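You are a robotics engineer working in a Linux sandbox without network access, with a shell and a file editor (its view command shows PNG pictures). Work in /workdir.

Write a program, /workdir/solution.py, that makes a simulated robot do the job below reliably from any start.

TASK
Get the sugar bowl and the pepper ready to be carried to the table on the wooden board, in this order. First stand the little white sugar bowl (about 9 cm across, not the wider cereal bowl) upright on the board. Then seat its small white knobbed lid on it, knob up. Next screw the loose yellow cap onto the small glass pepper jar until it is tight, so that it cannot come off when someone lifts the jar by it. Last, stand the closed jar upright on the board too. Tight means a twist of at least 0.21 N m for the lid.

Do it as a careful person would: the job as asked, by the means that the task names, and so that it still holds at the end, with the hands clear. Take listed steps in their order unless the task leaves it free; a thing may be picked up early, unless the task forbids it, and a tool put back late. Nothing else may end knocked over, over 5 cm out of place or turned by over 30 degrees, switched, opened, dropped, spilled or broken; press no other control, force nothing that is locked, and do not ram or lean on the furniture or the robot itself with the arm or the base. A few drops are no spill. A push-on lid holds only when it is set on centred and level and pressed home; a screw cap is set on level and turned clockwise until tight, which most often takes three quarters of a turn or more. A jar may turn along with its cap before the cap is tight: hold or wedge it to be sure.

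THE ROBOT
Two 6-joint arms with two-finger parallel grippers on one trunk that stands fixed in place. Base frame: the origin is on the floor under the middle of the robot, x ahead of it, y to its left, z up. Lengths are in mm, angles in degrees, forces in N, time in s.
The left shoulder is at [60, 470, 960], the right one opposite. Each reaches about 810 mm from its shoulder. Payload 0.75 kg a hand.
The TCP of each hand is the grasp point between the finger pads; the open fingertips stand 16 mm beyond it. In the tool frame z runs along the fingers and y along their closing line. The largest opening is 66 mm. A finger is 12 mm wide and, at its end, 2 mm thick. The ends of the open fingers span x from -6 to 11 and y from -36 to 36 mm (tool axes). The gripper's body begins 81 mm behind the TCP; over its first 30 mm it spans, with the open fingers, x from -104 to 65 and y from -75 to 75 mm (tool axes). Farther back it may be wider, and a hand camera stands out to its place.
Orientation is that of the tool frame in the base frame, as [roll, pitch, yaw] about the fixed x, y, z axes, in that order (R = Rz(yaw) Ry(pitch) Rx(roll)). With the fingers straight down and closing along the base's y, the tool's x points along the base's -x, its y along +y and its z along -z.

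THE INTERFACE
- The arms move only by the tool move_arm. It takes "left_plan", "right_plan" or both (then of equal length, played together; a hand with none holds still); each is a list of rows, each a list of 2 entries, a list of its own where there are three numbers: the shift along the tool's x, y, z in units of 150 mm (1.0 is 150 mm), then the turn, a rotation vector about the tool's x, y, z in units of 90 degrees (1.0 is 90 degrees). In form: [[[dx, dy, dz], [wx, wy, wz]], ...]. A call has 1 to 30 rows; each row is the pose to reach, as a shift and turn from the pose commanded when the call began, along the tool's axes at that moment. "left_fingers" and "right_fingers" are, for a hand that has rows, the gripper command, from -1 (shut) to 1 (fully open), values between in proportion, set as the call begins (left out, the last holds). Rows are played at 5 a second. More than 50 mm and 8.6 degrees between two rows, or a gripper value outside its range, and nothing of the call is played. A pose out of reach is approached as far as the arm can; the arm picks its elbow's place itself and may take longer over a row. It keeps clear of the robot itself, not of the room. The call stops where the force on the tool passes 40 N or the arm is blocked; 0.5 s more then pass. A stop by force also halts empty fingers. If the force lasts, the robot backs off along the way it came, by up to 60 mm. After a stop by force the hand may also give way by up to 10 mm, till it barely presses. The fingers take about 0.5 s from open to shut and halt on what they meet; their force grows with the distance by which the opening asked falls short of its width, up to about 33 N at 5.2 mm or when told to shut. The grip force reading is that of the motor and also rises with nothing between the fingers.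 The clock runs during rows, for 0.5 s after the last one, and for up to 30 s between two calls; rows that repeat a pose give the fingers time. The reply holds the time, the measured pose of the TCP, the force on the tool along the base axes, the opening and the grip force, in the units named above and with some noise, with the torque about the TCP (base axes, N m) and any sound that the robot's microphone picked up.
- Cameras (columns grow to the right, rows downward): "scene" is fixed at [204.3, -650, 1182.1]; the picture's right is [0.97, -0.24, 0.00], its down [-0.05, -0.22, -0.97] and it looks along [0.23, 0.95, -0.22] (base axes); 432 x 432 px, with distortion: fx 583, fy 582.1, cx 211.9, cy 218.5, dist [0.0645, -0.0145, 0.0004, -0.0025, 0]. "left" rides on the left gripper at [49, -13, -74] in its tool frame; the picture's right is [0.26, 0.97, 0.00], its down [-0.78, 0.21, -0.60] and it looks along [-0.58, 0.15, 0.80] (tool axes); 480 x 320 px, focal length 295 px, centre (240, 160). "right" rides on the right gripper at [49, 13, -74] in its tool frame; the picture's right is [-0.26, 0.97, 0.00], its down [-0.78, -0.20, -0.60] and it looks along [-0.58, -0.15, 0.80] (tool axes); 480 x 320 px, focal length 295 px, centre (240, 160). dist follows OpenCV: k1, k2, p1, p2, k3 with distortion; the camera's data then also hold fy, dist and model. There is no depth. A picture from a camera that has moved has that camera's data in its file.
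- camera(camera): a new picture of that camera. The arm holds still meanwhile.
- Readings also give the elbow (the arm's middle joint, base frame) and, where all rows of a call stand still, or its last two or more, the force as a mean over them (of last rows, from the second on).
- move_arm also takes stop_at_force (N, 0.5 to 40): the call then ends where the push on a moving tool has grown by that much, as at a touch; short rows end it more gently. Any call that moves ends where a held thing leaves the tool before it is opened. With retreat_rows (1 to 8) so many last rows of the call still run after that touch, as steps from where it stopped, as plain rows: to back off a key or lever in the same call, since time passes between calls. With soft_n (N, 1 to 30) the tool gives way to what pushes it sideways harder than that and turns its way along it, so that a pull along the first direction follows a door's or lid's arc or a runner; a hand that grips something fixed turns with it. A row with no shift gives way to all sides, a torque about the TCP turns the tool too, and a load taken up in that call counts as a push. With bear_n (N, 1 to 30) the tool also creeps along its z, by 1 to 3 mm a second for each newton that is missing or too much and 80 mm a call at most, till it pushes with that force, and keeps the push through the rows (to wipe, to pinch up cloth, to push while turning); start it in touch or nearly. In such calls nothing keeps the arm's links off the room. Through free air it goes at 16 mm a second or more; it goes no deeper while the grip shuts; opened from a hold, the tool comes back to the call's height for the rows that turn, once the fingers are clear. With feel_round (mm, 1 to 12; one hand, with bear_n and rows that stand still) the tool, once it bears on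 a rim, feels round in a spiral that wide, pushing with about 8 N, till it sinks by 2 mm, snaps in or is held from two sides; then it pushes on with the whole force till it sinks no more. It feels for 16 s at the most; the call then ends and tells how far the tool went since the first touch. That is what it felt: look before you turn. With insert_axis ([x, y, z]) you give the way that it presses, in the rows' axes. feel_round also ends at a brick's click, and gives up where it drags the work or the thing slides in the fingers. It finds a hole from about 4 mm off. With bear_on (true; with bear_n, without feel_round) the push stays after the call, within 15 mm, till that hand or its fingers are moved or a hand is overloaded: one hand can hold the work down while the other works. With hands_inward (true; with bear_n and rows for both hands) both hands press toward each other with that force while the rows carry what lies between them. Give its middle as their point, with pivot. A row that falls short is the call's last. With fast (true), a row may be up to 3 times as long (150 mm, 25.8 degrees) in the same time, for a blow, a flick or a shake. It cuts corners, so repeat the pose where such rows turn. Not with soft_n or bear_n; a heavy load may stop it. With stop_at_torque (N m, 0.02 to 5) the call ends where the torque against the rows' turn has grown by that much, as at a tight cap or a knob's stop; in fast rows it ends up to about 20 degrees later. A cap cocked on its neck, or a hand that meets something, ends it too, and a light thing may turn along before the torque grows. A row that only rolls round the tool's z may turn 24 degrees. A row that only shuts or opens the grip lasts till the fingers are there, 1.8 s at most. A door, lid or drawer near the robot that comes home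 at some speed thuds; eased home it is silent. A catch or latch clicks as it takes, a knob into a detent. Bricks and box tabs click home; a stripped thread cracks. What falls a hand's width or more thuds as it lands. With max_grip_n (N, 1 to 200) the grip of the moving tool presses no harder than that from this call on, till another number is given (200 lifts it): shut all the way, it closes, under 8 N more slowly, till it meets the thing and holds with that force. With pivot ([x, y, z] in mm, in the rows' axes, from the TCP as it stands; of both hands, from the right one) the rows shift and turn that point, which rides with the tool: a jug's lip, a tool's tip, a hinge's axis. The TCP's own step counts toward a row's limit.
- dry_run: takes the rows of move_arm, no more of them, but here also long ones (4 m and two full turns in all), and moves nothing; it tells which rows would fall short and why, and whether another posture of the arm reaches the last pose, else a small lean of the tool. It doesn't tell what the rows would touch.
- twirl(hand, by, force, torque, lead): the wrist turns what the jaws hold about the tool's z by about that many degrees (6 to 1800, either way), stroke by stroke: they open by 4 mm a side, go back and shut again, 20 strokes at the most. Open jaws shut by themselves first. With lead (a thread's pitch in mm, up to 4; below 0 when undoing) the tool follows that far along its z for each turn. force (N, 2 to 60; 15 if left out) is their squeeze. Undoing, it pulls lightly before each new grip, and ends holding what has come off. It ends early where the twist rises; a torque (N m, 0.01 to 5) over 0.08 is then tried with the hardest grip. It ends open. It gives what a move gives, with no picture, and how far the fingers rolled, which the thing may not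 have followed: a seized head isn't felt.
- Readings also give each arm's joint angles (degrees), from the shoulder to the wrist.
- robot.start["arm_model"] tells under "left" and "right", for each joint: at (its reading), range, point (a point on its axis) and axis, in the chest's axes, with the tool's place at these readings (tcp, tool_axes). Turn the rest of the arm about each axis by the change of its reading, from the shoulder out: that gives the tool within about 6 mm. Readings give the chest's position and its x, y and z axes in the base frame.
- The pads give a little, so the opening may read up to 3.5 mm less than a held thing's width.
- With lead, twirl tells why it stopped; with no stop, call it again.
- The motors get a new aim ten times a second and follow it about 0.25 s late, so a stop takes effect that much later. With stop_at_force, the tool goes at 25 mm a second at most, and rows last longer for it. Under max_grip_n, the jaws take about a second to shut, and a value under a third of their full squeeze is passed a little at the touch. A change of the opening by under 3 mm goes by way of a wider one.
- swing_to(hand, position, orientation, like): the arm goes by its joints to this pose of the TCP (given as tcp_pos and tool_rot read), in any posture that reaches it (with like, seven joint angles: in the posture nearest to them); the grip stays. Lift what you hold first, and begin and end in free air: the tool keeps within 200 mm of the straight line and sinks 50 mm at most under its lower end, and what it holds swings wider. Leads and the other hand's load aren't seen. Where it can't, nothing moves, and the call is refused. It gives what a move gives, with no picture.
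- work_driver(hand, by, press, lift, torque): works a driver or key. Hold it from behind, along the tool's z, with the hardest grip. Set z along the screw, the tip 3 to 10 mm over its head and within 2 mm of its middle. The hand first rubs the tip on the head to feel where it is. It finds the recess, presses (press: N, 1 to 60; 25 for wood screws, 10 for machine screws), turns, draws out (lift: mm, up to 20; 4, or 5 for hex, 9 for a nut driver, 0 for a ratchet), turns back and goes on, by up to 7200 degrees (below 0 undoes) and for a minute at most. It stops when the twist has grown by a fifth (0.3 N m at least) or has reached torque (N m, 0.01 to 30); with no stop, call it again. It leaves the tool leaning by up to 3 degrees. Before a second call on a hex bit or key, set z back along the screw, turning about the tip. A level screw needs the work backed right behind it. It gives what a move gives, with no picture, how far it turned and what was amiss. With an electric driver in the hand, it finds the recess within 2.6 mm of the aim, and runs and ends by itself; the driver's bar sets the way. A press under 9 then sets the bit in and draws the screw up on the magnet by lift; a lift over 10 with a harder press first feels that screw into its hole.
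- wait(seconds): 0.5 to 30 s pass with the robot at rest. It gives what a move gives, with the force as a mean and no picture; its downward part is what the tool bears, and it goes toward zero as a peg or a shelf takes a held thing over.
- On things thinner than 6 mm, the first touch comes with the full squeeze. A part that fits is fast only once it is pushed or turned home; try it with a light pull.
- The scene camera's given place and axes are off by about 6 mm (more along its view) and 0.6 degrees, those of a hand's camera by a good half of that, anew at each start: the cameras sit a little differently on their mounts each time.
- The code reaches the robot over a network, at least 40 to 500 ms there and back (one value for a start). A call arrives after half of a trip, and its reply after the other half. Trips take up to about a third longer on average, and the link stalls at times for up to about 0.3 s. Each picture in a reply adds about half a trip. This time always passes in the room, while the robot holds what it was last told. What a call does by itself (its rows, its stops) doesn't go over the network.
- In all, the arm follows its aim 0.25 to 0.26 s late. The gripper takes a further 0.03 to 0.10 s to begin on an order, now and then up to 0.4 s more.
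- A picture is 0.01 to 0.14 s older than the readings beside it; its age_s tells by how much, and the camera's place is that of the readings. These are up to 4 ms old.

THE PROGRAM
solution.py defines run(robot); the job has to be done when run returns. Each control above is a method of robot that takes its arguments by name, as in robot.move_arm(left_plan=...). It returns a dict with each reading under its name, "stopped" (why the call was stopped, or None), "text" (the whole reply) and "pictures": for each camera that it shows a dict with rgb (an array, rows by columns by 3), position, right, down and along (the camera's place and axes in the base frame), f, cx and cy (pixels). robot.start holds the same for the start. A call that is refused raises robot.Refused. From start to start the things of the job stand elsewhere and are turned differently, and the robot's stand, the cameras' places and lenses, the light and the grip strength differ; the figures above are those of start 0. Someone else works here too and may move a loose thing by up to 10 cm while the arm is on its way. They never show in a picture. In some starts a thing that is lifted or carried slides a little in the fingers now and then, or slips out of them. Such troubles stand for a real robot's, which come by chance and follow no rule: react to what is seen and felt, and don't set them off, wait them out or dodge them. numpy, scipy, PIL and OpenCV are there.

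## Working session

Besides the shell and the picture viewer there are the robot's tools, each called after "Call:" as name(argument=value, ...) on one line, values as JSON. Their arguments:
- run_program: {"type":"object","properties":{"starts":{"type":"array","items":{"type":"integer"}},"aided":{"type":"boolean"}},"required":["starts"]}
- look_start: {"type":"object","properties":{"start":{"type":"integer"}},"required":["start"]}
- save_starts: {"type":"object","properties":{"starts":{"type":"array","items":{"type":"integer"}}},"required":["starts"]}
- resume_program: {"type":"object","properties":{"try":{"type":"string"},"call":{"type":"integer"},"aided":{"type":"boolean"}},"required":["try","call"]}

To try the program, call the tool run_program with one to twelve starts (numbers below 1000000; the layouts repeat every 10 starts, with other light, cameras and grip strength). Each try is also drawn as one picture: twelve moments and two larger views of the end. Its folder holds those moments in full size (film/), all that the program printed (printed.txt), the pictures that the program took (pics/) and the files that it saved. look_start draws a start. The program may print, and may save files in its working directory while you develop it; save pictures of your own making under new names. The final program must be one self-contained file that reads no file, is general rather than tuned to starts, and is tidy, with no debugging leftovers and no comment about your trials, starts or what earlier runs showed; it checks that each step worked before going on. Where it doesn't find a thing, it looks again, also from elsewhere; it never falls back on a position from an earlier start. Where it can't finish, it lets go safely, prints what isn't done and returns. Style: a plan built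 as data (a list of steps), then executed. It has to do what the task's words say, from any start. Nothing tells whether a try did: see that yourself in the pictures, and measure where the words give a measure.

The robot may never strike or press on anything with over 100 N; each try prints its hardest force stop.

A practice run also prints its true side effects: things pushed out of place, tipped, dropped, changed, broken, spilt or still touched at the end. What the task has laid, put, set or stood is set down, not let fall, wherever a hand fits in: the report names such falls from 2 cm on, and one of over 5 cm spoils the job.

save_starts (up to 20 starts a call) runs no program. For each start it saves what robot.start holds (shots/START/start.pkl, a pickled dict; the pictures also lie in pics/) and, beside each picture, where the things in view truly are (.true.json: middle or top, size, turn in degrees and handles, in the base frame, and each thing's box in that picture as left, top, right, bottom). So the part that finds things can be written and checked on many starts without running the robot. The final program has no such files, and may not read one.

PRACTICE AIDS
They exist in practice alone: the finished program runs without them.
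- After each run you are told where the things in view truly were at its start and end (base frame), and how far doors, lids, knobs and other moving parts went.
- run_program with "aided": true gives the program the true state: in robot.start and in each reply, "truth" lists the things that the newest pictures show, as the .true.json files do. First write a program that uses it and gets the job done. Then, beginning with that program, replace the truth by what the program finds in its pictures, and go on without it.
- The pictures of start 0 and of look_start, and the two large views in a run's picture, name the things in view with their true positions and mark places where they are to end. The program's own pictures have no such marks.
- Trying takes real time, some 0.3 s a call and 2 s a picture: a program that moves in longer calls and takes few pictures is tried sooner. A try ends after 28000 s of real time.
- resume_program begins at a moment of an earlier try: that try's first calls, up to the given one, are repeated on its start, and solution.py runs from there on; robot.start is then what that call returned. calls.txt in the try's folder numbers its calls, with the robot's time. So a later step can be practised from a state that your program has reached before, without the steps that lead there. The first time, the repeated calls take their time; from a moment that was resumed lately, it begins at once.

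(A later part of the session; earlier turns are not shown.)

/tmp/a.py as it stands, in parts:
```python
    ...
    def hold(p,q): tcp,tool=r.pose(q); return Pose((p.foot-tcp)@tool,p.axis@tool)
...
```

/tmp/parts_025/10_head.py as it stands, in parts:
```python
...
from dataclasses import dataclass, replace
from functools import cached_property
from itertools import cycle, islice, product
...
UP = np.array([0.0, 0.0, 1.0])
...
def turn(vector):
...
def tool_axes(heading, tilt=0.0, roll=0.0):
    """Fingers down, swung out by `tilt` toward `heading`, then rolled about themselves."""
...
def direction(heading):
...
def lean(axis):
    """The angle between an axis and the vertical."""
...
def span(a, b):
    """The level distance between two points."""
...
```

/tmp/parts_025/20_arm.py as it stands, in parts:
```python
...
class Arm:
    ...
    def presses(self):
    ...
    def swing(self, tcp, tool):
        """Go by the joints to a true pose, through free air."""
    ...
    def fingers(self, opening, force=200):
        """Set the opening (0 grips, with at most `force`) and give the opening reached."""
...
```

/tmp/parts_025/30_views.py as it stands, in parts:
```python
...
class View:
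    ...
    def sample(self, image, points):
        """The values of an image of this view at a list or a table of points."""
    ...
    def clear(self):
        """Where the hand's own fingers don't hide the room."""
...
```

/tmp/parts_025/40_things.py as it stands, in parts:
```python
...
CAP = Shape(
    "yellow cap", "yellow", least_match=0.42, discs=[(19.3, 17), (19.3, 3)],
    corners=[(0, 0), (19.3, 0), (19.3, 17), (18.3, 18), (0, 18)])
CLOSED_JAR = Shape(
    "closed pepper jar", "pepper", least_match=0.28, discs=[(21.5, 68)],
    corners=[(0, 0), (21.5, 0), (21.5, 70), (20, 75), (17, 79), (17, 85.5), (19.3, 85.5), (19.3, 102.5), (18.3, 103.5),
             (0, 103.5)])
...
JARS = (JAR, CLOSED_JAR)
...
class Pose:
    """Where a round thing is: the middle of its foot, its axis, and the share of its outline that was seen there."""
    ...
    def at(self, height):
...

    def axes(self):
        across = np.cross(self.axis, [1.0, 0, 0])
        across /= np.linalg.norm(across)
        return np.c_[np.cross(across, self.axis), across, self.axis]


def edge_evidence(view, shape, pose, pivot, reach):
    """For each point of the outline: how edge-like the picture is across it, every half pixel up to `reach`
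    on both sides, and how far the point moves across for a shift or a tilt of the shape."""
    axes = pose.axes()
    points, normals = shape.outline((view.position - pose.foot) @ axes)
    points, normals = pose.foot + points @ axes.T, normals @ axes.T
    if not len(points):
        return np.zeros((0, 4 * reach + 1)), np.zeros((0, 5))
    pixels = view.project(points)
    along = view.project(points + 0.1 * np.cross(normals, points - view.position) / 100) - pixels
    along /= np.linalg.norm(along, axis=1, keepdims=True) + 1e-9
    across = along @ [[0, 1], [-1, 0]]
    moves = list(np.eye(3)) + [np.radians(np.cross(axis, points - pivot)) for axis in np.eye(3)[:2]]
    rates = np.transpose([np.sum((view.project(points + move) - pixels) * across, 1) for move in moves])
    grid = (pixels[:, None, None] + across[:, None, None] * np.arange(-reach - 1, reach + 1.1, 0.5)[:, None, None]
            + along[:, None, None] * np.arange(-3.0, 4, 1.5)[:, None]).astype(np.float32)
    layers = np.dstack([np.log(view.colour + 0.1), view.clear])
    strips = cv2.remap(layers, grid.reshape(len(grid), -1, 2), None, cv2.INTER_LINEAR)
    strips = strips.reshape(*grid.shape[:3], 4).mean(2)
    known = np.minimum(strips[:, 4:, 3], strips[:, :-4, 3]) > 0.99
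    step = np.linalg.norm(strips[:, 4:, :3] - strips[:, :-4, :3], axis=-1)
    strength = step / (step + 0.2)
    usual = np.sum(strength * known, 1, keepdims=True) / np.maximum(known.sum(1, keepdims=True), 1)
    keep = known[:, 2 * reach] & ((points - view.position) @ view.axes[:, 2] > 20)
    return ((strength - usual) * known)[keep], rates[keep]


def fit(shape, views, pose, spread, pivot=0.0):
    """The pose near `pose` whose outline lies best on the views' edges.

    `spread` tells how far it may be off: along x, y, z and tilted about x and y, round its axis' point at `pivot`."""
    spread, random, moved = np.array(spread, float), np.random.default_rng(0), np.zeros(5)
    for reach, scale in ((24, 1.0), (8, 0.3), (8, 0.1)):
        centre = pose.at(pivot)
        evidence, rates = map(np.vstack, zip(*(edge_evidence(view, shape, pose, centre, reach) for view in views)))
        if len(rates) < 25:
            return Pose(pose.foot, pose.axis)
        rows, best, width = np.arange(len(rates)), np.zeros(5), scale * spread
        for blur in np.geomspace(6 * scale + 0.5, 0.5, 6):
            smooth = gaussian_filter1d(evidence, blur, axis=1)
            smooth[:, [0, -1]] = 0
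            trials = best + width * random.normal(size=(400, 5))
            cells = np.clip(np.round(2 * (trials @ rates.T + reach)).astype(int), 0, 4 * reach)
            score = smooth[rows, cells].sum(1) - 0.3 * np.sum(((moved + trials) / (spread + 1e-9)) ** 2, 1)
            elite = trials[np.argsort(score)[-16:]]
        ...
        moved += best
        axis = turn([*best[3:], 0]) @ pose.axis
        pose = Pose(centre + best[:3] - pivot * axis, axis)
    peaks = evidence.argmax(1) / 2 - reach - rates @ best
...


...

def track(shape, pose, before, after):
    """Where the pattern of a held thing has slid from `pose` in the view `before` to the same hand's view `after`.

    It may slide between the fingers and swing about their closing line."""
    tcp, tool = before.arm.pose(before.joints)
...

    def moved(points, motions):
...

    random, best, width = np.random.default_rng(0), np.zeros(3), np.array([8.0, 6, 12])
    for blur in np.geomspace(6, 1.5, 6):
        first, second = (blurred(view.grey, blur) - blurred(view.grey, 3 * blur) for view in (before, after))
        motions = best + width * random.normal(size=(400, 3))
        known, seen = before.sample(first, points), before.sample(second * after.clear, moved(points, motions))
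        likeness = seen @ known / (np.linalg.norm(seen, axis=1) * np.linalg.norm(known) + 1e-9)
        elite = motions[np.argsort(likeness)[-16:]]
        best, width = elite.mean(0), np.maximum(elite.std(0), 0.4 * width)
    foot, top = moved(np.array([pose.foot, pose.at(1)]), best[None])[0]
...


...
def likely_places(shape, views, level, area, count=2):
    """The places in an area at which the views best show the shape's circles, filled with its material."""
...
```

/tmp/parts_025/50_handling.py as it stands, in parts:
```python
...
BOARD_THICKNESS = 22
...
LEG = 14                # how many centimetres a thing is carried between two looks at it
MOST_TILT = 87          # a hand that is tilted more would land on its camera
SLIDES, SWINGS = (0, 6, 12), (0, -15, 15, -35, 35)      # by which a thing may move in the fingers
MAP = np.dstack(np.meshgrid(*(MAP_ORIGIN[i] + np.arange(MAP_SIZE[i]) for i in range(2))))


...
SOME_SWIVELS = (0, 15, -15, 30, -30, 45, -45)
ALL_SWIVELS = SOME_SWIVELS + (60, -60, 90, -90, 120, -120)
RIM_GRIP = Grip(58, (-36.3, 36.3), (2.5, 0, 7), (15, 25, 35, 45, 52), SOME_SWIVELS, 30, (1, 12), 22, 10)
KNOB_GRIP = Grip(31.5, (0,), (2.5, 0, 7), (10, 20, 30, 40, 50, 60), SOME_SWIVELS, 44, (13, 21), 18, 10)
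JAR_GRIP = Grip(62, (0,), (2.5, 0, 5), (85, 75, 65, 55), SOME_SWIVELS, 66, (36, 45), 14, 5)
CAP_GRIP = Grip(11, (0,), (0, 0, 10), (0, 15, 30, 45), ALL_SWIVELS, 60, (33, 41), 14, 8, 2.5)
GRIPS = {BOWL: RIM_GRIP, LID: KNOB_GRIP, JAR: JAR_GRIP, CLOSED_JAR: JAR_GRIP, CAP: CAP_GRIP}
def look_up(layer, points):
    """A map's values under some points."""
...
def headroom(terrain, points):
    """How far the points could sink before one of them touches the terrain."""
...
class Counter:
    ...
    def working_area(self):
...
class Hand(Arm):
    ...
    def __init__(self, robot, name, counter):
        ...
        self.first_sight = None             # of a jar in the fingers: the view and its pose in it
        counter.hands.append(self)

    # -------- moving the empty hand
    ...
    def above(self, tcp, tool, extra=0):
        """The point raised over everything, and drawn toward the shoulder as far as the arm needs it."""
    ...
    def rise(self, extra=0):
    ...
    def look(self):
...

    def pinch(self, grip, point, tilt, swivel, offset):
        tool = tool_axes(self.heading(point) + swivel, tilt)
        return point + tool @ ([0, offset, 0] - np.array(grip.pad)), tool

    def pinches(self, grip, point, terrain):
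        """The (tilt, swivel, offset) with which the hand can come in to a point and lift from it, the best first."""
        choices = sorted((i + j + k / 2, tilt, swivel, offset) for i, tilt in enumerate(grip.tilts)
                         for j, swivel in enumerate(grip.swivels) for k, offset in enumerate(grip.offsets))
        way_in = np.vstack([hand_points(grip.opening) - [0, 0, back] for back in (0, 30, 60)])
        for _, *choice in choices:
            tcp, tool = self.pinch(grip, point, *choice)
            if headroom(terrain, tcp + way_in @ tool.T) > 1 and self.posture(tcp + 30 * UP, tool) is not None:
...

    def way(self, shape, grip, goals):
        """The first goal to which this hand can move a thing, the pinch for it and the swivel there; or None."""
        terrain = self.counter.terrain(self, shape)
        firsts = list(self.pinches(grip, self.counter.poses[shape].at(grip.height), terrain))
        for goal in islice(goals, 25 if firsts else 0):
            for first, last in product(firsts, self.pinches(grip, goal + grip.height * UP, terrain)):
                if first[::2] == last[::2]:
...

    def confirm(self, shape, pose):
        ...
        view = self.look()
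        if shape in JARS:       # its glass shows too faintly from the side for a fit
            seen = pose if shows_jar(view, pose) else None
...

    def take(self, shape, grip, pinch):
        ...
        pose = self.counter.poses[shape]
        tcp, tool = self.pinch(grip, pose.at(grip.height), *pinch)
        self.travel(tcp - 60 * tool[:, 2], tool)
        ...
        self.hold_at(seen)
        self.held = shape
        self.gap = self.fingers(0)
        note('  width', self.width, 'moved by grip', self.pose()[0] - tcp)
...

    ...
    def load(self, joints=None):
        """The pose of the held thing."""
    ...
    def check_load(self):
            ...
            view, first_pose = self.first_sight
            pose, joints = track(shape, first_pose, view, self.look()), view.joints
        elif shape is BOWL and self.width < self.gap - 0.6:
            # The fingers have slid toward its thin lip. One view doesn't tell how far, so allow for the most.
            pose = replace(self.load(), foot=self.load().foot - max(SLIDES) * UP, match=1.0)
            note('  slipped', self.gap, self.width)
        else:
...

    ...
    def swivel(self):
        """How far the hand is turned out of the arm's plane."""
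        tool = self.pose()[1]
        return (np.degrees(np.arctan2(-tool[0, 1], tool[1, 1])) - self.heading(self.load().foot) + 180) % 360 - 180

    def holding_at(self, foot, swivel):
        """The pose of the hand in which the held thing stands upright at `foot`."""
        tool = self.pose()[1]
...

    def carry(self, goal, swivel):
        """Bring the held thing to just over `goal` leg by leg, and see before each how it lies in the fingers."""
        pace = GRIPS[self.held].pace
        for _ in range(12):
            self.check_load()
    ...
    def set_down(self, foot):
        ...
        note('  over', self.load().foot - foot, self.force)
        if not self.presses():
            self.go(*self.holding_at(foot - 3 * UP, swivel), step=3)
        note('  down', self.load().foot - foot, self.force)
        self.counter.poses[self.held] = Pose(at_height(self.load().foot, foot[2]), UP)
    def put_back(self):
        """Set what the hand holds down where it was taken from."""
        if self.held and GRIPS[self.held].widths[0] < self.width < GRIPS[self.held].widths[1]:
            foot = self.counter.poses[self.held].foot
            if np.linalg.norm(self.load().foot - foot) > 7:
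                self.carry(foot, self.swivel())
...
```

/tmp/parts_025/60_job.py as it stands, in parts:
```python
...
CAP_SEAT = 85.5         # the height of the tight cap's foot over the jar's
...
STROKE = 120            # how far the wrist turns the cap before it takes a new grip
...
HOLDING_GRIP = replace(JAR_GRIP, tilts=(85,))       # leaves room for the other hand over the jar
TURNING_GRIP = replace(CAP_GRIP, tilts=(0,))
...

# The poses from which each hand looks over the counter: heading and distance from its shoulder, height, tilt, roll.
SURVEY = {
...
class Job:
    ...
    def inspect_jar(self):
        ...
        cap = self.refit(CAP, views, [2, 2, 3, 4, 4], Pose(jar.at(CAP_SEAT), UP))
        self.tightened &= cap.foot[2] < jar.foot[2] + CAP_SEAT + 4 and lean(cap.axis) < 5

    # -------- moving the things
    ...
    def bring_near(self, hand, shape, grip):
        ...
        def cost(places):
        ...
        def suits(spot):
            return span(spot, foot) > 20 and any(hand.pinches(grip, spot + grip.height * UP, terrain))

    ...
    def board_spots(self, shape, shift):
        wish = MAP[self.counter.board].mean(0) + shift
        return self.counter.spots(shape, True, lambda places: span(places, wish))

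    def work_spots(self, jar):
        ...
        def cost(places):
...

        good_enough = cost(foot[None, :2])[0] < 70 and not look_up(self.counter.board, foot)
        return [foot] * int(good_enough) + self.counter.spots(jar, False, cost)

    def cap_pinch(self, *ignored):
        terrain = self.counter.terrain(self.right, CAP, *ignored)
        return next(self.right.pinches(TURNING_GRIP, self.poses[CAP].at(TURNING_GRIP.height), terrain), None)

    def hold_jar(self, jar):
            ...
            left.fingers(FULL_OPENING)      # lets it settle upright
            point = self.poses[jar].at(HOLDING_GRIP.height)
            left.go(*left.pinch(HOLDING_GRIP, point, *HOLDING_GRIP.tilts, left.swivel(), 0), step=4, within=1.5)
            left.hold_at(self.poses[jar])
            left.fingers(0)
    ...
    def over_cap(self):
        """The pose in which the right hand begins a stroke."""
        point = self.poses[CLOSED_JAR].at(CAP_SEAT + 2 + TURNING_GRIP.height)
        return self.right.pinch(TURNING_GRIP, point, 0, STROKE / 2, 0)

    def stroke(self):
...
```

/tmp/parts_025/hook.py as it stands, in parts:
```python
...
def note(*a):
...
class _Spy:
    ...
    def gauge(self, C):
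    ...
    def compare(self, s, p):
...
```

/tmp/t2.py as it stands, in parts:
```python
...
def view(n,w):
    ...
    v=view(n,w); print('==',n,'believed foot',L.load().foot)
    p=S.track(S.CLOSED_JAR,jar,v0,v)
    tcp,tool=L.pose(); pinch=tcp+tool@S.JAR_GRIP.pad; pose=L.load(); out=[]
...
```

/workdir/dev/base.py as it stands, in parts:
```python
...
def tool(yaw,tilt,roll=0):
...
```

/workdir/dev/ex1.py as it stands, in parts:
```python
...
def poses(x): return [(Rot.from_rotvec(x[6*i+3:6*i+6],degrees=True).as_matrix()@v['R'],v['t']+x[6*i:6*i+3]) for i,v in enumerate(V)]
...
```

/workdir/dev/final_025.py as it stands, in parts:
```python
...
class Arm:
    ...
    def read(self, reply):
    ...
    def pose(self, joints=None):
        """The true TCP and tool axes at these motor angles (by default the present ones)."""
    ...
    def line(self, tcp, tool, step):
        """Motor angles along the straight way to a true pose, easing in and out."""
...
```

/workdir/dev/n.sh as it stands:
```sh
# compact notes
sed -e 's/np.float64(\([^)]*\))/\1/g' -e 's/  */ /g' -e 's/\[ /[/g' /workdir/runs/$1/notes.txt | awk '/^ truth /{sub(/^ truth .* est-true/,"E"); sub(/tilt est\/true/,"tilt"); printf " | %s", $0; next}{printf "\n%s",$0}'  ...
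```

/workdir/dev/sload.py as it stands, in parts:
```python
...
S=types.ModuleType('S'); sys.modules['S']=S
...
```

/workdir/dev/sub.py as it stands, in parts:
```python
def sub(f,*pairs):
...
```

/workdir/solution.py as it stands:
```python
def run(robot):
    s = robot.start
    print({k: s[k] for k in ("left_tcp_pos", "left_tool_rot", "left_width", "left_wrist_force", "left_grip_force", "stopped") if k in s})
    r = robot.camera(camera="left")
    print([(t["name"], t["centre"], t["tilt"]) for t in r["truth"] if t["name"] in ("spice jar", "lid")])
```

Call:
resume_program(try="029_start4471", call=324, aided=true)

```text
start 4471: the program ran to its end; ended at 718 s after 1 calls; force stops 0; side effects: spice jar is still touched; spice jar/cap is still touched; picture: runs/033_start4471/film.png
truly, at the start (base frame, mm): sugar bowl middle [500.0, -50.0, 882.0], turned 90.0 degrees; chopping board top [435.0, 200.0, 872.0], turned 90.0 degrees; sugar bowl lid middle [348.0, -55.0, 868.0], turned -118.0 degrees; spice jar middle [435.0, -162.0, 900.0], turned -63.0 degrees; lid middle [430.0, -240.0, 859.0], turned 90.0 degrees; wooden board middle [435.0, 200.0, 861.0], turned 90.0 degrees; spoon middle [600.0, -180.0, 859.0], turned 94.0 degrees; mug middle [650.0, -400.0, 897.0], turned 150.0 degrees; rice cooker heat dial middle [713.0, -180.0, 902.0], turned to 210.0 degrees (shut 210.0, open 0.0); cereal bowl middle [640.0, 40.0, 884.0], turned -90.0 degrees; kitchen scale tare button middle [624.0, 205.0, 869.0], slid to -0.0 (shut 0.0, open 2.0); top bench drawer middle [511.0, 79.0, 706.0], slid to 0.0 (shut 0.0, open 400.0)
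truly, at the end (base frame, mm): sugar bowl middle [466.0, 257.0, 904.0], turned 128.0 degrees; sugar bowl lid middle [466.0, 257.0, 948.0], turned -84.0 degrees; spice jar middle [417.0, -12.0, 908.0], turned -45.0 degrees; lid middle [416.0, -12.0, 953.0], turned -154.0 degrees; wooden board middle [435.0, 200.0, 861.0], turned 90.0 degrees; cereal bowl middle [640.0, 40.0, 884.0], turned -90.0 degrees; spoon middle [600.0, -180.0, 859.0], turned 94.0 degrees; top bench drawer middle [511.0, 79.0, 706.0], slid to 0.0 (shut 0.0, open 400.0); kitchen scale tare button middle [624.0, 205.0, 869.0], slid to -0.0 (shut 0.0, open 2.0); rice cooker heat dial middle [713.0, -180.0, 902.0], turned to 210.0 degrees (shut 210.0, open 0.0); kitchen scale middle [710.0, 260.0, 859.0], turned -90.0 degrees; mug middle [650.0, -400.0, 897.0], turned 150.0 degrees
truly, parts that move: rice cooker heat dial turns from 210 (shut) to 0 (open) degrees: 210 at the start, 210 to 210 on the way, 210 at the end; kitchen scale tare button slides from 0 (shut) to 2 (open) mm: -0 at the start, -0 to -0 on the way, -0 at the end; top bench drawer slides from 0 (shut) to 400 (open) mm: 0 at the start, 0 to 0 on the way, 0 at the end; middle bench drawer slides from 0 (shut) to 400 (open) mm: 0 at the start, 0 to 0 on the way, 0 at the end
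{'left_tcp_pos': [424.9, 0.5, 938.7], 'left_tool_rot': [179.0, 72.6, 127.1], 'left_width': 37.8, 'left_wrist_force': [8.9, -13.8, -11.3], 'left_grip_force': 32.7, 'stopped': None}
[('spice jar', [417.0, -12.0, 908.0], 1), ('lid', [416.0, -13.0, 953.0], 1)]
```

View /workdir/dev/a.png

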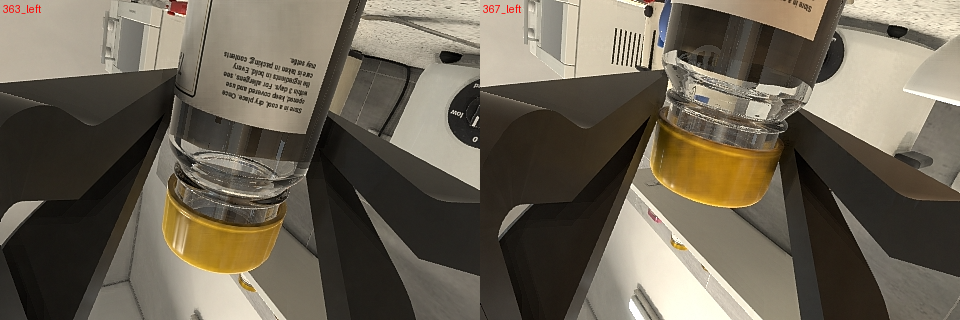

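```bash
cd /workdir && cp dev/final_025.py solution.py && python3 - <<'EOF'
import sys; sys.path.insert(0,'dev')
from sub import sub
sub('40_things.py',
('def track(shape, pose, before, after):','def track(shape, pose, before, after, drop):'),
('''It may slide between the fingers and swing about their closing line."""''','''It may slide between the fingers and swing about their closing line; the search begins `drop` lower."""'''),
('''    random, best, width = np.random.default_rng(0), np.zeros(3), np.array([8.0, 6, 12])
''','''    random, width = np.random.default_rng(0), np.array([8.0, 6, 12])
    best = np.r_[-drop * pose.axis @ tool[:, ::2], 0]
'''))
s=open('/tmp/t2.py').read()
s=s[:s.index('    p=S.track')]+'''    for drop in (0,12,22,32):
        p=S.track(S.CLOSED_JAR,jar,v0,v,drop)
'''
open('/tmp/t2.py','w').write(s)
EOF
python3 /tmp/t2.py
```

```text
Pose(foot=array([ 412.11, -151.45,  936.01]), axis=array([0., 0., 1.]), match=0.7894736842105263)
hold Pose(foot=array([62.05, -1.19, 19.89]), axis=array([-0.97, -0.  , -0.26]), match=0.0)
== 360 believed foot [ 412.11 -151.45  850.51]
  track [-0.    0.    0.01] 0.9999629
  track [-0.01  0.01  0.03] 0.9999607
  track [-1.39  1.46 -0.24] 0.83076465
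  track [17.28  6.65 -1.31] 0.17818694
== 363 believed foot [ 411.14 -152.22  861.45]
  track [-0.01  0.01 -0.  ] 0.99633384
  track [0.   0.01 0.01] 0.9962734
  track [-2.36  2.56  1.29] 0.69223756
  track [17.4   6.47 -1.33] 0.17844862
== 367 believed foot [418.42 -11.23 880.37]
  track [3.35 6.88 7.67] 0.16138011
  track [21.18  6.8   0.82] 0.20048136
  track [21.3   6.71  1.22] 0.2000972
  track [21.15  6.87  0.85] 0.20051275
== 372 believed foot [424.37 105.66 888.46]
  track [-7.31 11.28 -4.96] 0.2528989
  track [ -4.85   7.47 -10.35] 0.25250798
  track [ 1.89  0.67 -7.63] 0.19590335
  track [36.   17.76 -9.76] 0.1259979
```

```bash
cd /workdir && python3 - <<'EOF'
import sys; sys.path.insert(0,'dev')
from sub import sub
sub('40_things.py',
('''        motions = best + width * random.normal(size=(400, 3))
        known, seen = before.sample(first, points), before.sample(second * after.clear, moved(points, motions))
        likeness = seen @ known / (np.linalg.norm(seen, axis=1) * np.linalg.norm(known) + 1e-9)
''','''        motions = best + width * random.normal(size=(400, 3))
        seen, shows = (before.sample(image, moved(points, motions)) for image in (second * after.clear, after.clear))
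        known = before.sample(first, points) * (0.1 + 0.9 * shows)
        likeness = np.sum(seen * known, 1) / (np.linalg.norm(seen, axis=1) * np.linalg.norm(known, axis=1) + 1e-9)
'''))
EOF
python3 /tmp/t2.py | tail -10; cat dev/hand_cases.py | head -40
```

```text
== 367 believed foot [418.42 -11.23 880.37]
  track [3.37 6.93 7.76] 0.16890499
  track [21.24  6.68  0.94] 0.27116778
  track [21.27  6.65  0.99] 0.27080092
  track [42.71  4.87  0.1 ] 0.29246765
== 372 believed foot [424.37 105.66 888.46]
  track [-9.05 13.16 -5.56] 0.2657093
  track [ -6.05   8.85 -10.81] 0.24651007
  track [ 36.46  16.45 -22.98] 0.20420808
  track [35.78 18.49 -9.62] 0.13974869
"""replay a run against its log and keep each in-hand fit"""
import sys,pickle,os,tempfile,inspect,numpy as np
def cases(run):
    d=f'/workdir/runs/{run}'; L=[x for x in pickle.load(open(d+'/log.pkl','rb')) if x[2] is not None]
    os.chdir(tempfile.mkdtemp()); G={'__name__':'sol'}; 
    import types; m=types.ModuleType('sol'); sys.modules['sol']=m; G=m.__dict__
    exec(compile(open(d+'/solution.py').read(),'sol','exec'),G)
    out=[]; st={'n':0}
    class R:
        start=L[0][2]; Refused=type('Refused',(Exception,),{})
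        def __getattr__(s,name):
            def f(**k):
                st['n']+=1; nm,kk,o=L[st['n']]; assert nm==name,(st['n'],nm,name); return o
            return f
    fit=G['fit']
    def spy(shape,views,pose,spread,pivot=0.0):
        r=fit(shape,views,pose,spread,pivot); fr=inspect.currentframe().f_back
        if fr.f_code.co_name=='check_load':
            v=views[0]; h=fr.f_locals['self']; S=h.robot
            out.append(dict(run=run,call=st['n'],shape=shape.name,rgb=v.rgb,lens=v.lens,position=v.position,axes=v.axes,clear=v.clear,pale=v.pale,grey=v.grey,hand=h.pose(),width=h.width,before=(pose.foot,pose.axis),got=(r.foot,r.axis,r.match),truth=S.truth.get(S.NAMES[shape.name]),offset=S.offset))
        return r
    G['fit']=spy; G['run'](R())
    pickle.dump(out,open(f'/tmp/cases_{run}.pkl','wb')); print(run,len(out),st['n'],len(L))
for r in sys.argv[1:]: cases(r)
```

```bash
cd /workdir && cp /tmp/parts_025/40_things.py parts/40_things.py && cat runs/02[0-4]_start*/notes.txt runs/019*/notes.txt | grep "  track" | awk '{print $NF, $0}' | sort -n | head -12 | cut -c1-70; cat runs/02[0-4]_start*/notes.txt | grep -c "  track"; sed -n 245,345p parts/50_handling.py | grep -n "note" | cut -c1-60; grep -h -A1 "^  over " runs/02[24]_start*/notes.txt | grep down | awk '{print $NF}' | tr -d ']' | sort -n | tr '\n' ' '
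```

```text
0.6   track [ 3.5 -1.7 -1. ] 0.6
0.7   track [ 0.  -0.  -0.1] 0.7
0.73   track [ 0.3 -0.3  0.2] 0.73
0.75   track [-0.1  0.1 -0.3] 0.75
0.77   track [ 0.  -0.1 -0.1] 0.77
0.77   track [ 0.1 -0.1 -0.1] 0.77
0.77   track [-0.1  0.1  0.1] 0.77
0.77   track [-0.4  0.4 -0.3] 0.77
0.78   track [ 0.3 -0.3  0.3] 0.78
0.78   track [-0.1  0.  -0. ] 0.78
0.78   track [-0.1  0.1 -0.1] 0.78
0.79   track [ 0.1 -0.1  0.3] 0.79
62
18:            note('  slipped', self.gap, self.width)
25:                note('  slipped', pose.match)
29:        note('  in hand', self.held.name, 'shift', pose.f
72:        note('  carry cost', [round(w[0]) for w in ways],
94:        note('  over', self.load().foot - foot, self.forc
97:        note('  down', self.load().foot - foot, self.forc
   5.1 5.5 5.7 6.2 6.2 6.4 6.6 6.6 6.8 7.1 7.1 7.3 7.4 7.6 7.6 7.7 7.9 7.9 8.3 8.3 8.3 8.4 8.6 8.9 8.9 9.1 9.6 9.6 10.1 10.5 10.6 10.6 11.1 11.9 12.1 12.2 12.5 12.7 13.5 14.5 17.3 19.5 22.1 26.2 
```

```bash
cd /workdir && python3 - <<'EOF'
import pickle
for f,n in (('019_start38',47),('021_start40',89),('022_start52',50),('014_start1',47)):
    L=[e for e in pickle.load(open(f'runs/{f}/log.pkl','rb')) if e[0]!='note']; print(f,L[n][2]['left_width'],end='; ')
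import sys; sys.path.insert(0,'dev')
from sub import sub
sub('40_things.py',
('''    def axes(self):
        across = np.cross(self.axis, [1.0, 0, 0])
        across /= np.linalg.norm(across)
        return np.c_[np.cross(across, self.axis), across, self.axis]
''','''    def axes(self):
        """The shortest turn from upright into this pose."""
        heading = np.degrees(np.arctan2(self.axis[1], self.axis[0]))
        return Rotation.from_euler("ZYZ", [heading, lean(self.axis), -heading], degrees=True).as_matrix()

    def stands(self):
        return lean(self.axis) < 8

    def lies(self):
        return lean(self.axis) > 55
'''),
('for axis in np.eye(3)[:2]]','for axis in axes.T[:2]]'),
('''along x, y, z and tilted about x and y, round its axis' point at `pivot`."""''','''along x, y, z and tilted in two ways, round its axis' point at `pivot`."""'''),
('axis = turn([*best[3:], 0]) @ pose.axis','axis = pose.axes() @ turn([*best[3:], 0]) @ UP'),
)
sub('50_handling.py',
('''SLIDES, SWINGS = (0, 6, 12), (0, -15, 15, -35, 35)      # by which a thing may move in the fingers
''','''SLIDES, SWINGS = (0, 6, 12), (0, -15, 15, -35, 35)      # by which a thing may move in the fingers
FAR_SLIDE = 22          # takes the fingers from a jar's body to its neck
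'''),
('''ALL_SWIVELS = SOME_SWIVELS + (60, -60, 90, -90, 120, -120)
''','''MOST_SWIVELS = SOME_SWIVELS + (60, -60, 90, -90, 120, -120)
ALL_SWIVELS = sorted(range(-165, 181, 15), key=abs)
'''),
('(0, 15, 30, 45), ALL_SWIVELS, 60','(0, 15, 30, 45), MOST_SWIVELS, 60'),
('66, (36, 45), 14, 5)','66, (36, 45), 25, 5)'),
('''        counter.hands.append(self)
''','''        self.unsure = 0                     # how much higher it may hang than is assumed
        counter.hands.append(self)
'''),
('''    def pinch(self, grip, point, tilt, swivel, offset):
        tool = tool_axes(self.heading(point) + swivel, tilt)
''','''    def pinch(self, grip, pose, tilt, swivel, offset):
        """The hand's pose for a pinch; it leans with the thing."""
        point = pose.at(grip.height)
        tool = pose.axes() @ tool_axes(self.heading(point) + swivel, tilt)
'''),
('''    def pinches(self, grip, point, terrain):
        """The (tilt, swivel, offset) with which the hand can come in to a point and lift from it, the best first."""
        choices = sorted((i + j + k / 2, tilt, swivel, offset) for i, tilt in enumerate(grip.tilts)
                         for j, swivel in enumerate(grip.swivels) for k, offset in enumerate(grip.offsets))
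''','''    def pinches(self, grip, pose, terrain):
        """The (tilt, swivel, offset) with which the hand can come in to a thing and lift it, the best first."""
        swivels = ALL_SWIVELS if pose.lies() else grip.swivels
        choices = sorted((i + j + k / 2, tilt, swivel, offset) for i, tilt in enumerate(grip.tilts)
                         for j, swivel in enumerate(swivels) for k, offset in enumerate(grip.offsets))
'''),
('tcp, tool = self.pinch(grip, point, *choice)','tcp, tool = self.pinch(grip, pose, *choice)'),
('self.counter.poses[shape].at(grip.height), terrain))','self.counter.poses[shape], terrain))'),
('self.pinches(grip, goal + grip.height * UP, terrain)','self.pinches(grip, Pose(goal, UP), terrain)'),
('''        if shape in JARS:       # its glass''','''        if shape in JARS and pose.stands():     # its glass'''),
('self.pinch(grip, pose.at(grip.height), *pinch)','self.pinch(grip, pose, *pinch)'),
('''        self.held = shape
''','''        self.held, self.unsure = shape, 0
'''),
('''            pose, joints = track(shape, first_pose, view, self.look()), view.joints
''','''            pose, joints = track(shape, first_pose, view, self.look()), view.joints
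            self.unsure = 0 if pose.match > 0.45 else FAR_SLIDE
            if self.unsure:     # it has slid too far to be followed
                pose = Pose(first_pose.at(-FAR_SLIDE), first_pose.axis, 1.0)
'''),
('''        tool = self.pose()[1]
        axis = tool @ self.hold.axis
        righting = np.cross(axis, UP)
        tool = turn(lean(axis) * righting / (np.linalg.norm(righting) + 1e-9)) @ tool
''','''        tool = self.load().axes().T @ self.pose()[1]
'''),
('''    def carry(self, goal, swivel):
        """Bring the held thing to just over `goal` leg by leg, and see before each how it lies in the fingers."""
        pace = GRIPS[self.held].pace
''','''    def turn_upright(self, goal, swivel):
        """Swing the held thing upright on its way to `goal`, high enough for it to clear everything."""
        tcp, tool = self.holding_at(goal, swivel)
        extra = np.linalg.norm(self.hold.foot)
        self.rise(extra)
        self.swing(self.above(tcp, tool, extra), tool)

    def carry(self, goal, swivel):
        """Bring the held thing to just over `goal` leg by leg, and see before each how it lies in the fingers."""
        pace = GRIPS[self.held].pace
        if self.load().lies():
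            self.turn_upright(goal, swivel)
'''),
('''        if not self.presses():
            self.go(*self.holding_at(foot - 3 * UP, swivel), step=3)
''','''        for depth in range(3, 4 + self.unsure, 3):
            if self.presses():
                break
            self.go(*self.holding_at(foot - depth * UP, swivel), step=3)
'''),
('''        """Set what the hand holds down where it was taken from."""
        if self.held and GRIPS[self.held].widths[0] < self.width < GRIPS[self.held].widths[1]:
            foot = self.counter.poses[self.held].foot
''','''        """Stand what the hand holds where it was taken from, or near there if it didn't stand."""
        if self.held and GRIPS[self.held].widths[0] / 2 < self.width < GRIPS[self.held].widths[1]:
            pose = self.counter.poses[self.held]
            spots = [] if pose.stands() else self.counter.spots(self.held, False, partial(span, pose.foot))
            foot = next(iter(spots), pose.foot)
'''),
)
sub('10_head.py',('from functools import cached_property','from functools import cached_property, partial'))
sub('60_job.py',
('any(hand.pinches(grip, spot + grip.height * UP, terrain))','any(hand.pinches(grip, Pose(spot, UP), terrain))'),
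('self.poses[CAP].at(TURNING_GRIP.height), terrain), None)','self.poses[CAP], terrain), None)'),
('''            point = self.poses[jar].at(HOLDING_GRIP.height)
            left.go(*left.pinch(HOLDING_GRIP, point, *HOLDING_GRIP.tilts, left.swivel(), 0), step=4, within=1.5)
''','''            tcp, tool = left.pinch(HOLDING_GRIP, self.poses[jar], *HOLDING_GRIP.tilts, left.swivel(), 0)
            left.go(tcp, tool, step=4, within=1.5)
'''),
('''        point = self.poses[CLOSED_JAR].at(CAP_SEAT + 2 + TURNING_GRIP.height)
        return self.right.pinch(TURNING_GRIP, point, 0, STROKE / 2, 0)
''','''        cap = Pose(self.poses[CLOSED_JAR].at(CAP_SEAT + 2), UP)
        return self.right.pinch(TURNING_GRIP, cap, 0, STROKE / 2, 0)
'''),
('''        good_enough = cost(foot[None, :2])[0] < 70 and not look_up(self.counter.board, foot)
''','''        good_enough = self.poses[jar].stands() and cost(foot[None, :2])[0] < 70
        good_enough &= not look_up(self.counter.board, foot)
'''),
('''lambda places: span(places, wish))''','''partial(span, wish))'''),
)
EOF
sed -n 36,92p parts/60_job.py
```

```text
019_start38 0.2; 021_start40 0.4; 022_start52 0.0; 014_start1 0.0;         self.shifts = cycle((0, 1, -1))

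    # -------- finding the things

    def survey(self):
        """Look over the whole counter, each time from other places, and find everything anew."""
        counter, views, shift = self.counter, [], next(self.shifts)
        for shape in filter(self.on_board, (BOWL, CLOSED_JAR)):
            views += self.left.look_around(self.poses[shape].at(shape.height))
        self.left.park()
        for hand in (self.right, self.left):
            for heading, distance, height, tilt, roll in SURVEY[hand.name]:
                tcp = at_height(hand.shoulder + distance * direction(heading + 6 * shift), counter.level + height)
                hand.swing(tcp, hand.facing(tcp, tilt, roll - 20 * shift))
                views.append(hand.look())
            hand.park()
        if not self.calibrated:
            counter.level, miss = calibrate(counter.hands, views, counter.level)
            note('calibration', counter.level, miss); self.robot.calibrated(counter)
            self.calibrated = miss < 1
        top = extent(views, "stone", counter.level)
        counter.board = extent(views, "wood", counter.level + BOARD_THICKNESS)
        if not (self.calibrated and top.any() and counter.board.any()):
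            raise Trouble("the counter or the board wasn't seen")
        counter.front = MAP_ORIGIN[0] + np.percentile(top.argmax(1)[top.any(1)], 30)
        note('front', counter.front, 'board', MAP[counter.board].mean(0), counter.board.sum())
        self.poses.clear()
        lid, cap = self.find(LID, views, LID_SEAT), self.find(CAP, views, CAP_SEAT)
        found = {CEREAL_BOWL: self.find(CEREAL_BOWL, views)}
        if lid.match > LID.least_match and lid.foot[2] > counter.surface(lid.foot) + LID_SEAT / 2:
            bowl = fit(BOWL, views, Pose(lid.foot - LID_SEAT * UP, UP), [3, 3, 0, 0, 0])
            found[BOWL] = replace(bowl, match=lid.match)
            found[LID] = fit(LID, views, lid, [3, 3, 3, 5, 5], LID.height / 2)
        else:
            found.update({BOWL: self.find(BOWL, views), LID: lid})
        if cap.match > CAP.least_match and cap.foot[2] > counter.surface(cap.foot) + CAP_SEAT / 2:
            found[CLOSED_JAR] = replace(cap, foot=cap.foot - CAP_SEAT * UP)
        else:
            found.update({JAR: self.find(JAR, views), CAP: cap})
        self.poses.update({shape: pose for shape, pose in found.items() if pose.match > shape.least_match})
        self.robot.gauge(counter)
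        for s, p in found.items(): note('found', s.name, p.foot, round(p.match, 2)); self.robot.compare(s, p)

    def find(self, shape, views, seat=0):
        """The best match for a thing that stands on the counter or the board, or at the height `seat` over them."""
        counter = self.counter
        surfaces = ((counter.level, (MAP[..., 0] > counter.front) & ~counter.board),
                    (counter.level + BOARD_THICKNESS, counter.board))
        poses = [fit(shape, views, Pose(place, UP), [5, 5, 2 if height else 0, 0, 0])
                 for height, (level, area) in product({0, seat}, surfaces)
                 for place in likely_places(shape, views, level + height, area)]
        note('  find', shape.name, [float(round(p.match, 2)) for p in poses])
        return max(poses, key=lambda pose: pose.match)

    def need(self, *shapes):
        for shape in shapes:
            if shape not in self.poses:
```

```bash
cd /workdir && python3 - <<'EOF'
import sys; sys.path.insert(0,'dev')
from sub import sub
sub('50_handling.py',
('if self.held and GRIPS[self.held].widths[0] / 2 < self.width <','if self.held and EMPTY_WIDTH < self.width <'),
('''MOST_TILT = 87 ''','''EMPTY_WIDTH = 1         # the most that shut fingers read with nothing between them
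MOST_TILT = 87 '''))
sub('60_job.py',
('''# The poses from which each hand looks''','''# How a dropped thing may come to rest: the part to look for, that part's height in it, and the likely leans.
TIPPED = {BOWL: (BOWL, 36, (20, 90)), LID: (LID, 10, (22,)), CLOSED_JAR: (CAP, 94, (90,))}

# The poses from which each hand looks'''),
('''        self.poses.clear()
        lid, cap''','''        self.find_all(views)

    def find_all(self, views):
        counter = self.counter
        self.poses.clear()
        lid, cap'''),
('''        self.robot.gauge(counter)
''','''        for shape in TIPPED:
            if shape not in self.poses and not (shape is CLOSED_JAR and JAR in self.poses):
                pose = self.find_tipped(shape, views)
                note('tipped', shape.name, pose.foot, pose.axis * 100, round(pose.match, 2)); self.robot.compare(shape, pose)
                if pose.match > shape.least_match:
                    self.poses[shape] = pose
        self.robot.gauge(counter)
'''),
('''    def need(self, *shapes):''','''    def find_tipped(self, shape, views):
        """The best match for a thing that leans or lies between those that were found."""
        counter, (part, height, leans), poses = self.counter, TIPPED[shape], []
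        heights = counter.heights(CAP)
        free = counter.working_area() & (heights < counter.level + BOARD_THICKNESS + 1)
        places = likely_places(part, views, counter.level + BOARD_THICKNESS * 0.7, free, 3)
        for place, tilt, heading in product(places, leans, range(0, 360, 30)):
            axis = turn(tilt * direction(heading)) @ UP
            pose = Pose(place - height * axis, axis)
            pose.foot[2] -= headroom(heights, pose.foot + shape.points.reshape(-1, 3) @ pose.axes().T)
            poses.append(fit(shape, views, pose, [8, 8, 4, 10, 10], height))
        note('  tipped', places, sorted([float(round(p.match, 2)) for p in poses])[::-1][:14])
        return fit(shape, views, max(poses, key=lambda pose: pose.match), [3, 3, 3, 5, 5], shape.height / 2)

    def need(self, *shapes):'''))
EOF
cat > /tmp/t.py <<'EOF'
import sys; sys.path.insert(0,'/workdir/dev')
from sload import *
S.verbose=True
for f in sys.argv[1:]:
    job,views,T=load(f); C=job.counter; print(f,C.level,len(views)); t=time.time()
    job.find_all(views); print(time.time()-t)
    for s,p in C.poses.items():
        if not p.stands():
            print(s.name,p.at(s.height/2),S.lean(p.axis))
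            goals=job.board_spots(s,[0,0]) if s is not S.LID else [C.poses[S.BOWL].at(58)]
            for h in C.hands: print(h.name,h.way(s,S.GRIPS[s],goals))
    print({k:(t['centre'],t['tilt']) for k,t in T.items() if k in('sugar bowl','sugar bowl lid','spice jar','lid')})
    if '--false' in f or True:
        for s in S.TIPPED:
            if s in C.poses and C.poses[s].stands() or s not in C.poses: p=job.find_tipped(s,views); print('FALSE',s.name,p.match)
EOF
python3 /tmp/t.py runs/031*/survey*.pkl > /tmp/o1 & python3 /tmp/t.py runs/032*/survey*.pkl > /tmp/o2; wait; cat /tmp/o1 /tmp/o2 | grep -v "  find" | sed 's/array//g; s/  */ /g' | cut -c1-220
```

```text
runs/031_start80452/survey33.pkl 848.5355526421529 15
 tipped [([366. , 36. , 863.94]), ([368. , 48. , 863.94]), ([367. , 60. , 863.94])] [0.88, 0.88, 0.88, 0.88, 0.88, 0.88, 0.88, 0.87, 0.87, 0.87, 0.87, 0.87, 0.87, 0.86]
tipped sugar bowl's lid [367.7 49.87 863.14] [ -1.38 -41.24 91.09] 0.88
found cereal bowl [644.02 86.91 848.54] 0.51
found sugar bowl [472.21 314.83 870.54] 0.6
found sugar bowl's lid [472.05 314.07 927.56] 0.48
found pepper jar [ 386.77 -124.22 848.54] 0.49
found yellow cap [ 429.91 -193.67 848.54] 0.5
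50.601152420043945
sugar bowl's lid [367.46 42.44 879.54] 24.3702838602908
left (([472.21, 314.83, 928.54]), [20, 0, 0], 0)
right None
{'sugar bowl': ([469.0, 317.0, 904.0], 0), 'sugar bowl lid': ([367.0, 44.0, 880.0], 24), 'spice jar': ([386.0, -121.0, 900.0], 0), 'lid': ([430.0, -190.0, 859.0], 0)}
 tipped [([ 320. , -143. , 863.94]), ([ 318. , -128. , 863.94]), ([319. , -39. , 863.94])] [0.24, 0.24, 0.24, 0.23, 0.23, 0.23, 0.22, 0.21, 0.21, 0.21, 0.21, 0.21, 0.21, 0.21]
FALSE sugar bowl 0.23969072164948454
 tipped [([ 425. , -194. , 863.94]), ([ 430. , -183. , 863.94]), ([ 417. , -185. , 863.94])] [0.34, 0.33, 0.33, 0.31, 0.3, 0.3, 0.29, 0.29, 0.28, 0.28, 0.28, 0.28, 0.28, 0.28]
FALSE closed pepper jar 0.36318407960199006
runs/032_start4471/survey34.pkl 850.505423858261 15
 tipped [([389. , 126. , 865.91]), ([398. , 134. , 865.91]), ([409. , 139. , 865.91])] [0.51, 0.5, 0.5, 0.5, 0.47, 0.4, 0.36, 0.36, 0.35, 0.35, 0.34, 0.34, 0.33, 0.3]
tipped closed pepper jar [455.18 68.03 892.16] [-75.43 65.58 3.13] 0.5
found cereal bowl [648.32 39.33 850.51] 0.55
found sugar bowl [471.81 255.97 874.28] 0.67
found sugar bowl's lid [472.35 255.65 932.35] 0.7
found pepper jar [673.91 193.09 850.51] 0.22
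found yellow cap [ 669.66 -393.38 850.51] 0.43
47.145928382873535
closed pepper jar [416.15 101.96 893.77] 88.20760931047953
left (([410. , 180. , 872.51]), [75, 180, 0], 15)
right None
{'sugar bowl': ([466.0, 257.0, 904.0], 0), 'sugar bowl lid': ([466.0, 257.0, 948.0], 0), 'spice jar': ([413.0, 101.0, 894.0], 90), 'lid': ([380.0, 130.0, 894.0], 90)}
 tipped [([ 314. , -126. , 865.91]), ([ 319. , -137. , 865.91]), ([ 316. , -114. , 865.91])] [0.21, 0.21, 0.2, 0.2, 0.2, 0.2, 0.2, 0.2, 0.19, 0.19, 0.19, 0.19, 0.19, 0.19]
FALSE sugar bowl 0.20859444941808417
 tipped [([530. , 287. , 865.91]), ([535. , 247. , 865.91]), ([515. , 273. , 865.91])] [0.28, 0.27, 0.27, 0.27, 0.26, 0.26, 0.25, 0.24, 0.24, 0.24, 0.24, 0.24, 0.23, 0.23]
FALSE sugar bowl's lid 0.2440273037542662
```

```bash
cd /workdir && python3 - <<'EOF'
import sys; sys.path.insert(0,'dev')
from sub import sub
sub('60_job.py',
('''        for shape in TIPPED:
            if shape not in self.poses and not (shape is CLOSED_JAR and JAR in self.poses):
                pose = self.find_tipped(shape, views)
''','''        for shape in (BOWL, LID) + (CLOSED_JAR,) * self.tightened:
            match = self.poses[shape].match if shape in self.poses else 0
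            if match < 1.15 * shape.least_match:
                pose = self.find_tipped(shape, views)
'''),
('''                if pose.match > shape.least_match:
                    self.poses[shape] = pose
''','''                if pose.match > max(shape.least_match, 1.2 * match) and not pose.stands():
                    self.poses[shape] = pose
'''),
('counter.heights(CAP)','counter.heights(shape, part)'),
('''        good_enough = self.poses[jar].stands() and cost(foot[None, :2])[0] < 70
        good_enough &= not look_up(self.counter.board, foot)
''','''        good_enough = cost(foot[None, :2])[0] < 70 and not look_up(self.counter.board, foot)
'''),
('''        self.tightened &= cap.foot[2] < jar.foot[2] + CAP_SEAT + 4 and lean(cap.axis) < 5
''','''        if cap.foot[2] > jar.foot[2] + CAP_SEAT + 4 or lean(cap.axis) > 5:
            self.tightened = False
'''),
)
EOF
grep -n "tightened" parts/60_job.py | cut -c1-150; python3 dev/res2.py 80452 0 && python3 -c "import solution"
```

```text
38:        self.calibrated = self.tightened = False
83:        for shape in (BOWL, LID) + (CLOSED_JAR,) * self.tightened:
146:            self.tightened = False
249:        self.tightened = False
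307:            self.tightened = in_a_row >= (1 if turned > 200 else 2)
308:            if self.tightened:
375:        return self.tightened and CLOSED_JAR in self.poses
```

Call:
resume_program(try="029_start80452", call=93, aided=true)

```text
start 80452: the program ran to its end; ended at 739 s after 287 calls; force stops 0; side effects: none; picture: runs/034_start80452/film.png
truly, at the start (base frame, mm): sugar bowl middle [448.0, -17.0, 882.0], turned -91.0 degrees; chopping board top [435.0, 250.0, 872.0], turned 90.0 degrees; sugar bowl lid middle [344.0, -11.0, 868.0], turned 178.0 degrees; spice jar middle [386.0, -121.0, 900.0], turned 119.0 degrees; lid middle [430.0, -190.0, 859.0], turned 90.0 degrees; wooden board middle [435.0, 250.0, 861.0], turned 90.0 degrees; spoon middle [600.0, -130.0, 859.0], turned 94.0 degrees; cereal bowl middle [640.0, 90.0, 884.0], turned -90.0 degrees; kitchen scale tare button middle [624.0, 255.0, 869.0], slid to -0.0 (shut 0.0, open 2.0); top bench drawer middle [511.0, 129.0, 706.0], slid to 0.0 (shut 0.0, open 400.0)
truly, at the end (base frame, mm): sugar bowl middle [469.0, 317.0, 904.0], turned -61.0 degrees; chopping board top [435.0, 250.0, 872.0], turned 90.0 degrees; sugar bowl lid middle [468.0, 317.0, 948.0], turned -136.0 degrees; spice jar middle [423.0, 152.0, 922.0], turned 133.0 degrees; lid middle [423.0, 152.0, 967.0], turned -178.0 degrees; wooden board middle [435.0, 250.0, 861.0], turned 90.0 degrees; rice jar middle [650.0, 485.0, 934.0], turned -90.0 degrees; tongs middle [595.0, -564.0, 865.0], turned 90.0 degrees; mug middle [650.0, -350.0, 897.0], turned 150.0 degrees; kitchen scale tare button middle [624.0, 255.0, 869.0], slid to -0.0 (shut 0.0, open 2.0)
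truly, parts that move: kitchen scale tare button slides from 0 (shut) to 2 (open) mm: -0 at the start, -0 to -0 on the way, -0 at the end; top bench drawer slides from 0 (shut) to 400 (open) mm: 0 at the start, 0 to 0 on the way, 0 at the end; rice cooker heat dial turns from 210 (shut) to 0 (open) degrees: 210 at the start, 210 to 210 on the way, 210 at the end; toaster browning dial turns from 0 (shut) to 250 (open) degrees: 100 at the start, 100 to 100 on the way, 100 at the end
Trouble: the left hand was stopped in row 13 (left hand): the held thing left the tool
Done.
```

```bash
cd /workdir && sh dev/n.sh 034_start80452 190 | grep -v "^ find\|^found\|^front\|snapshot\|carry cost" | head -24; python3 dev/res2.py 4471 1
```

```text
calibration 848.4 0.16
 tipped [array([366. , 35. , 863.8]), array([367. , 47. , 863.8]), array([367. , 60. , 863.8])] [0.87, 0.86, 0.86, 0.86, 0.86, 0.86, 0.86, 0.86, 0.86, 0.85, 0.85, 0.85, 0.85, 0.85]
tipped sugar bowl's lid [367. 49.3 863. ] [-1.3 -41. 91.2] 0.86 | E [-0.2 -2.1 -0.6] tilt 24.2 24 true [367.0, 44.0, 880.0] yaw -171.0
gauge [-0.1 -2.9 -1.4] level 848.4
transfer left sugar bowl's lid [367. 49.3 863. ] -> [471.8 314.4 928.4] [20, 0, 0] 0
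 confirm 0.99
take sugar bowl's lid [20, 0, 0] shift [-0. 0.1 0.1] match 0.99 | E [-0.1 0.9 0.9] tilt 24.2 24 true [367.0, 44.0, 880.0] yaw -171.0
 confirm 0.87
take sugar bowl's lid [20, 0, 0] shift [0. 0.1 -0.1] match 0.87 | E [-0.1 1. 0.7] tilt 24.2 24 true [367.0, 44.0, 880.0] yaw -171.0
 at grasp [0.4 0.4 1.1]
 width 18.5 moved by grip [0.9 0.4 0.3]
 in hand sugar bowl's lid shift [0.3 0.1 0.8] axis [-0.3 -24.1 52. ] match 0.7 width 18.5 | E [0.3 0.1 0.4] tilt 24.9 25 true [367.0, 46.0, 888.0] yaw -170.0
 call 47 move_arm ['stopped in row 13 (left hand): the held thing left the tool; the commanded pose is now the measured one']
TROUBLE the left hand was stopped in row 13 (left hand): the held thing left the tool
transfer left sugar bowl's lid [385.4 98.9 870.4] -> [471.9 314. 928.4] [10, 0, 0] 0
 confirm 0.79
take sugar bowl's lid [10, 0, 0] shift [0.6 0.3 1.8] match 0.79 | E [1.1 0.1 1.6] tilt 0.0 0 true [385.0, 102.0, 890.0] yaw -164.0
 confirm 0.96
take sugar bowl's lid [10, 0, 0] shift [0. 0.2 2.2] match 0.96 | E [0.6 -0.1 1.9] tilt 0.0 0 true [385.0, 102.0, 890.0] yaw -164.0
 at grasp [0. 0.4 0.7]
 width 18.9 moved by grip [-0.1 0.2 0.7]
 in hand sugar bowl's lid shift [0.5 0. -0.3] axis [-0.1 0.3 57.3] match 0.78 width 18.9 | E [1.1 0.7 1. ] tilt 0.3 0 true [384.0, 101.0, 901.0] yaw -164.0
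 in hand sugar bowl's lid shift [0.1 -0. 0.1] axis [0.4 0.3 57.3] match 0.8 width 18.9 | E [2.2 -0.2 2. ] tilt 0.5 1 true [433.0, 226.0, 963.0] yaw -149.0
```

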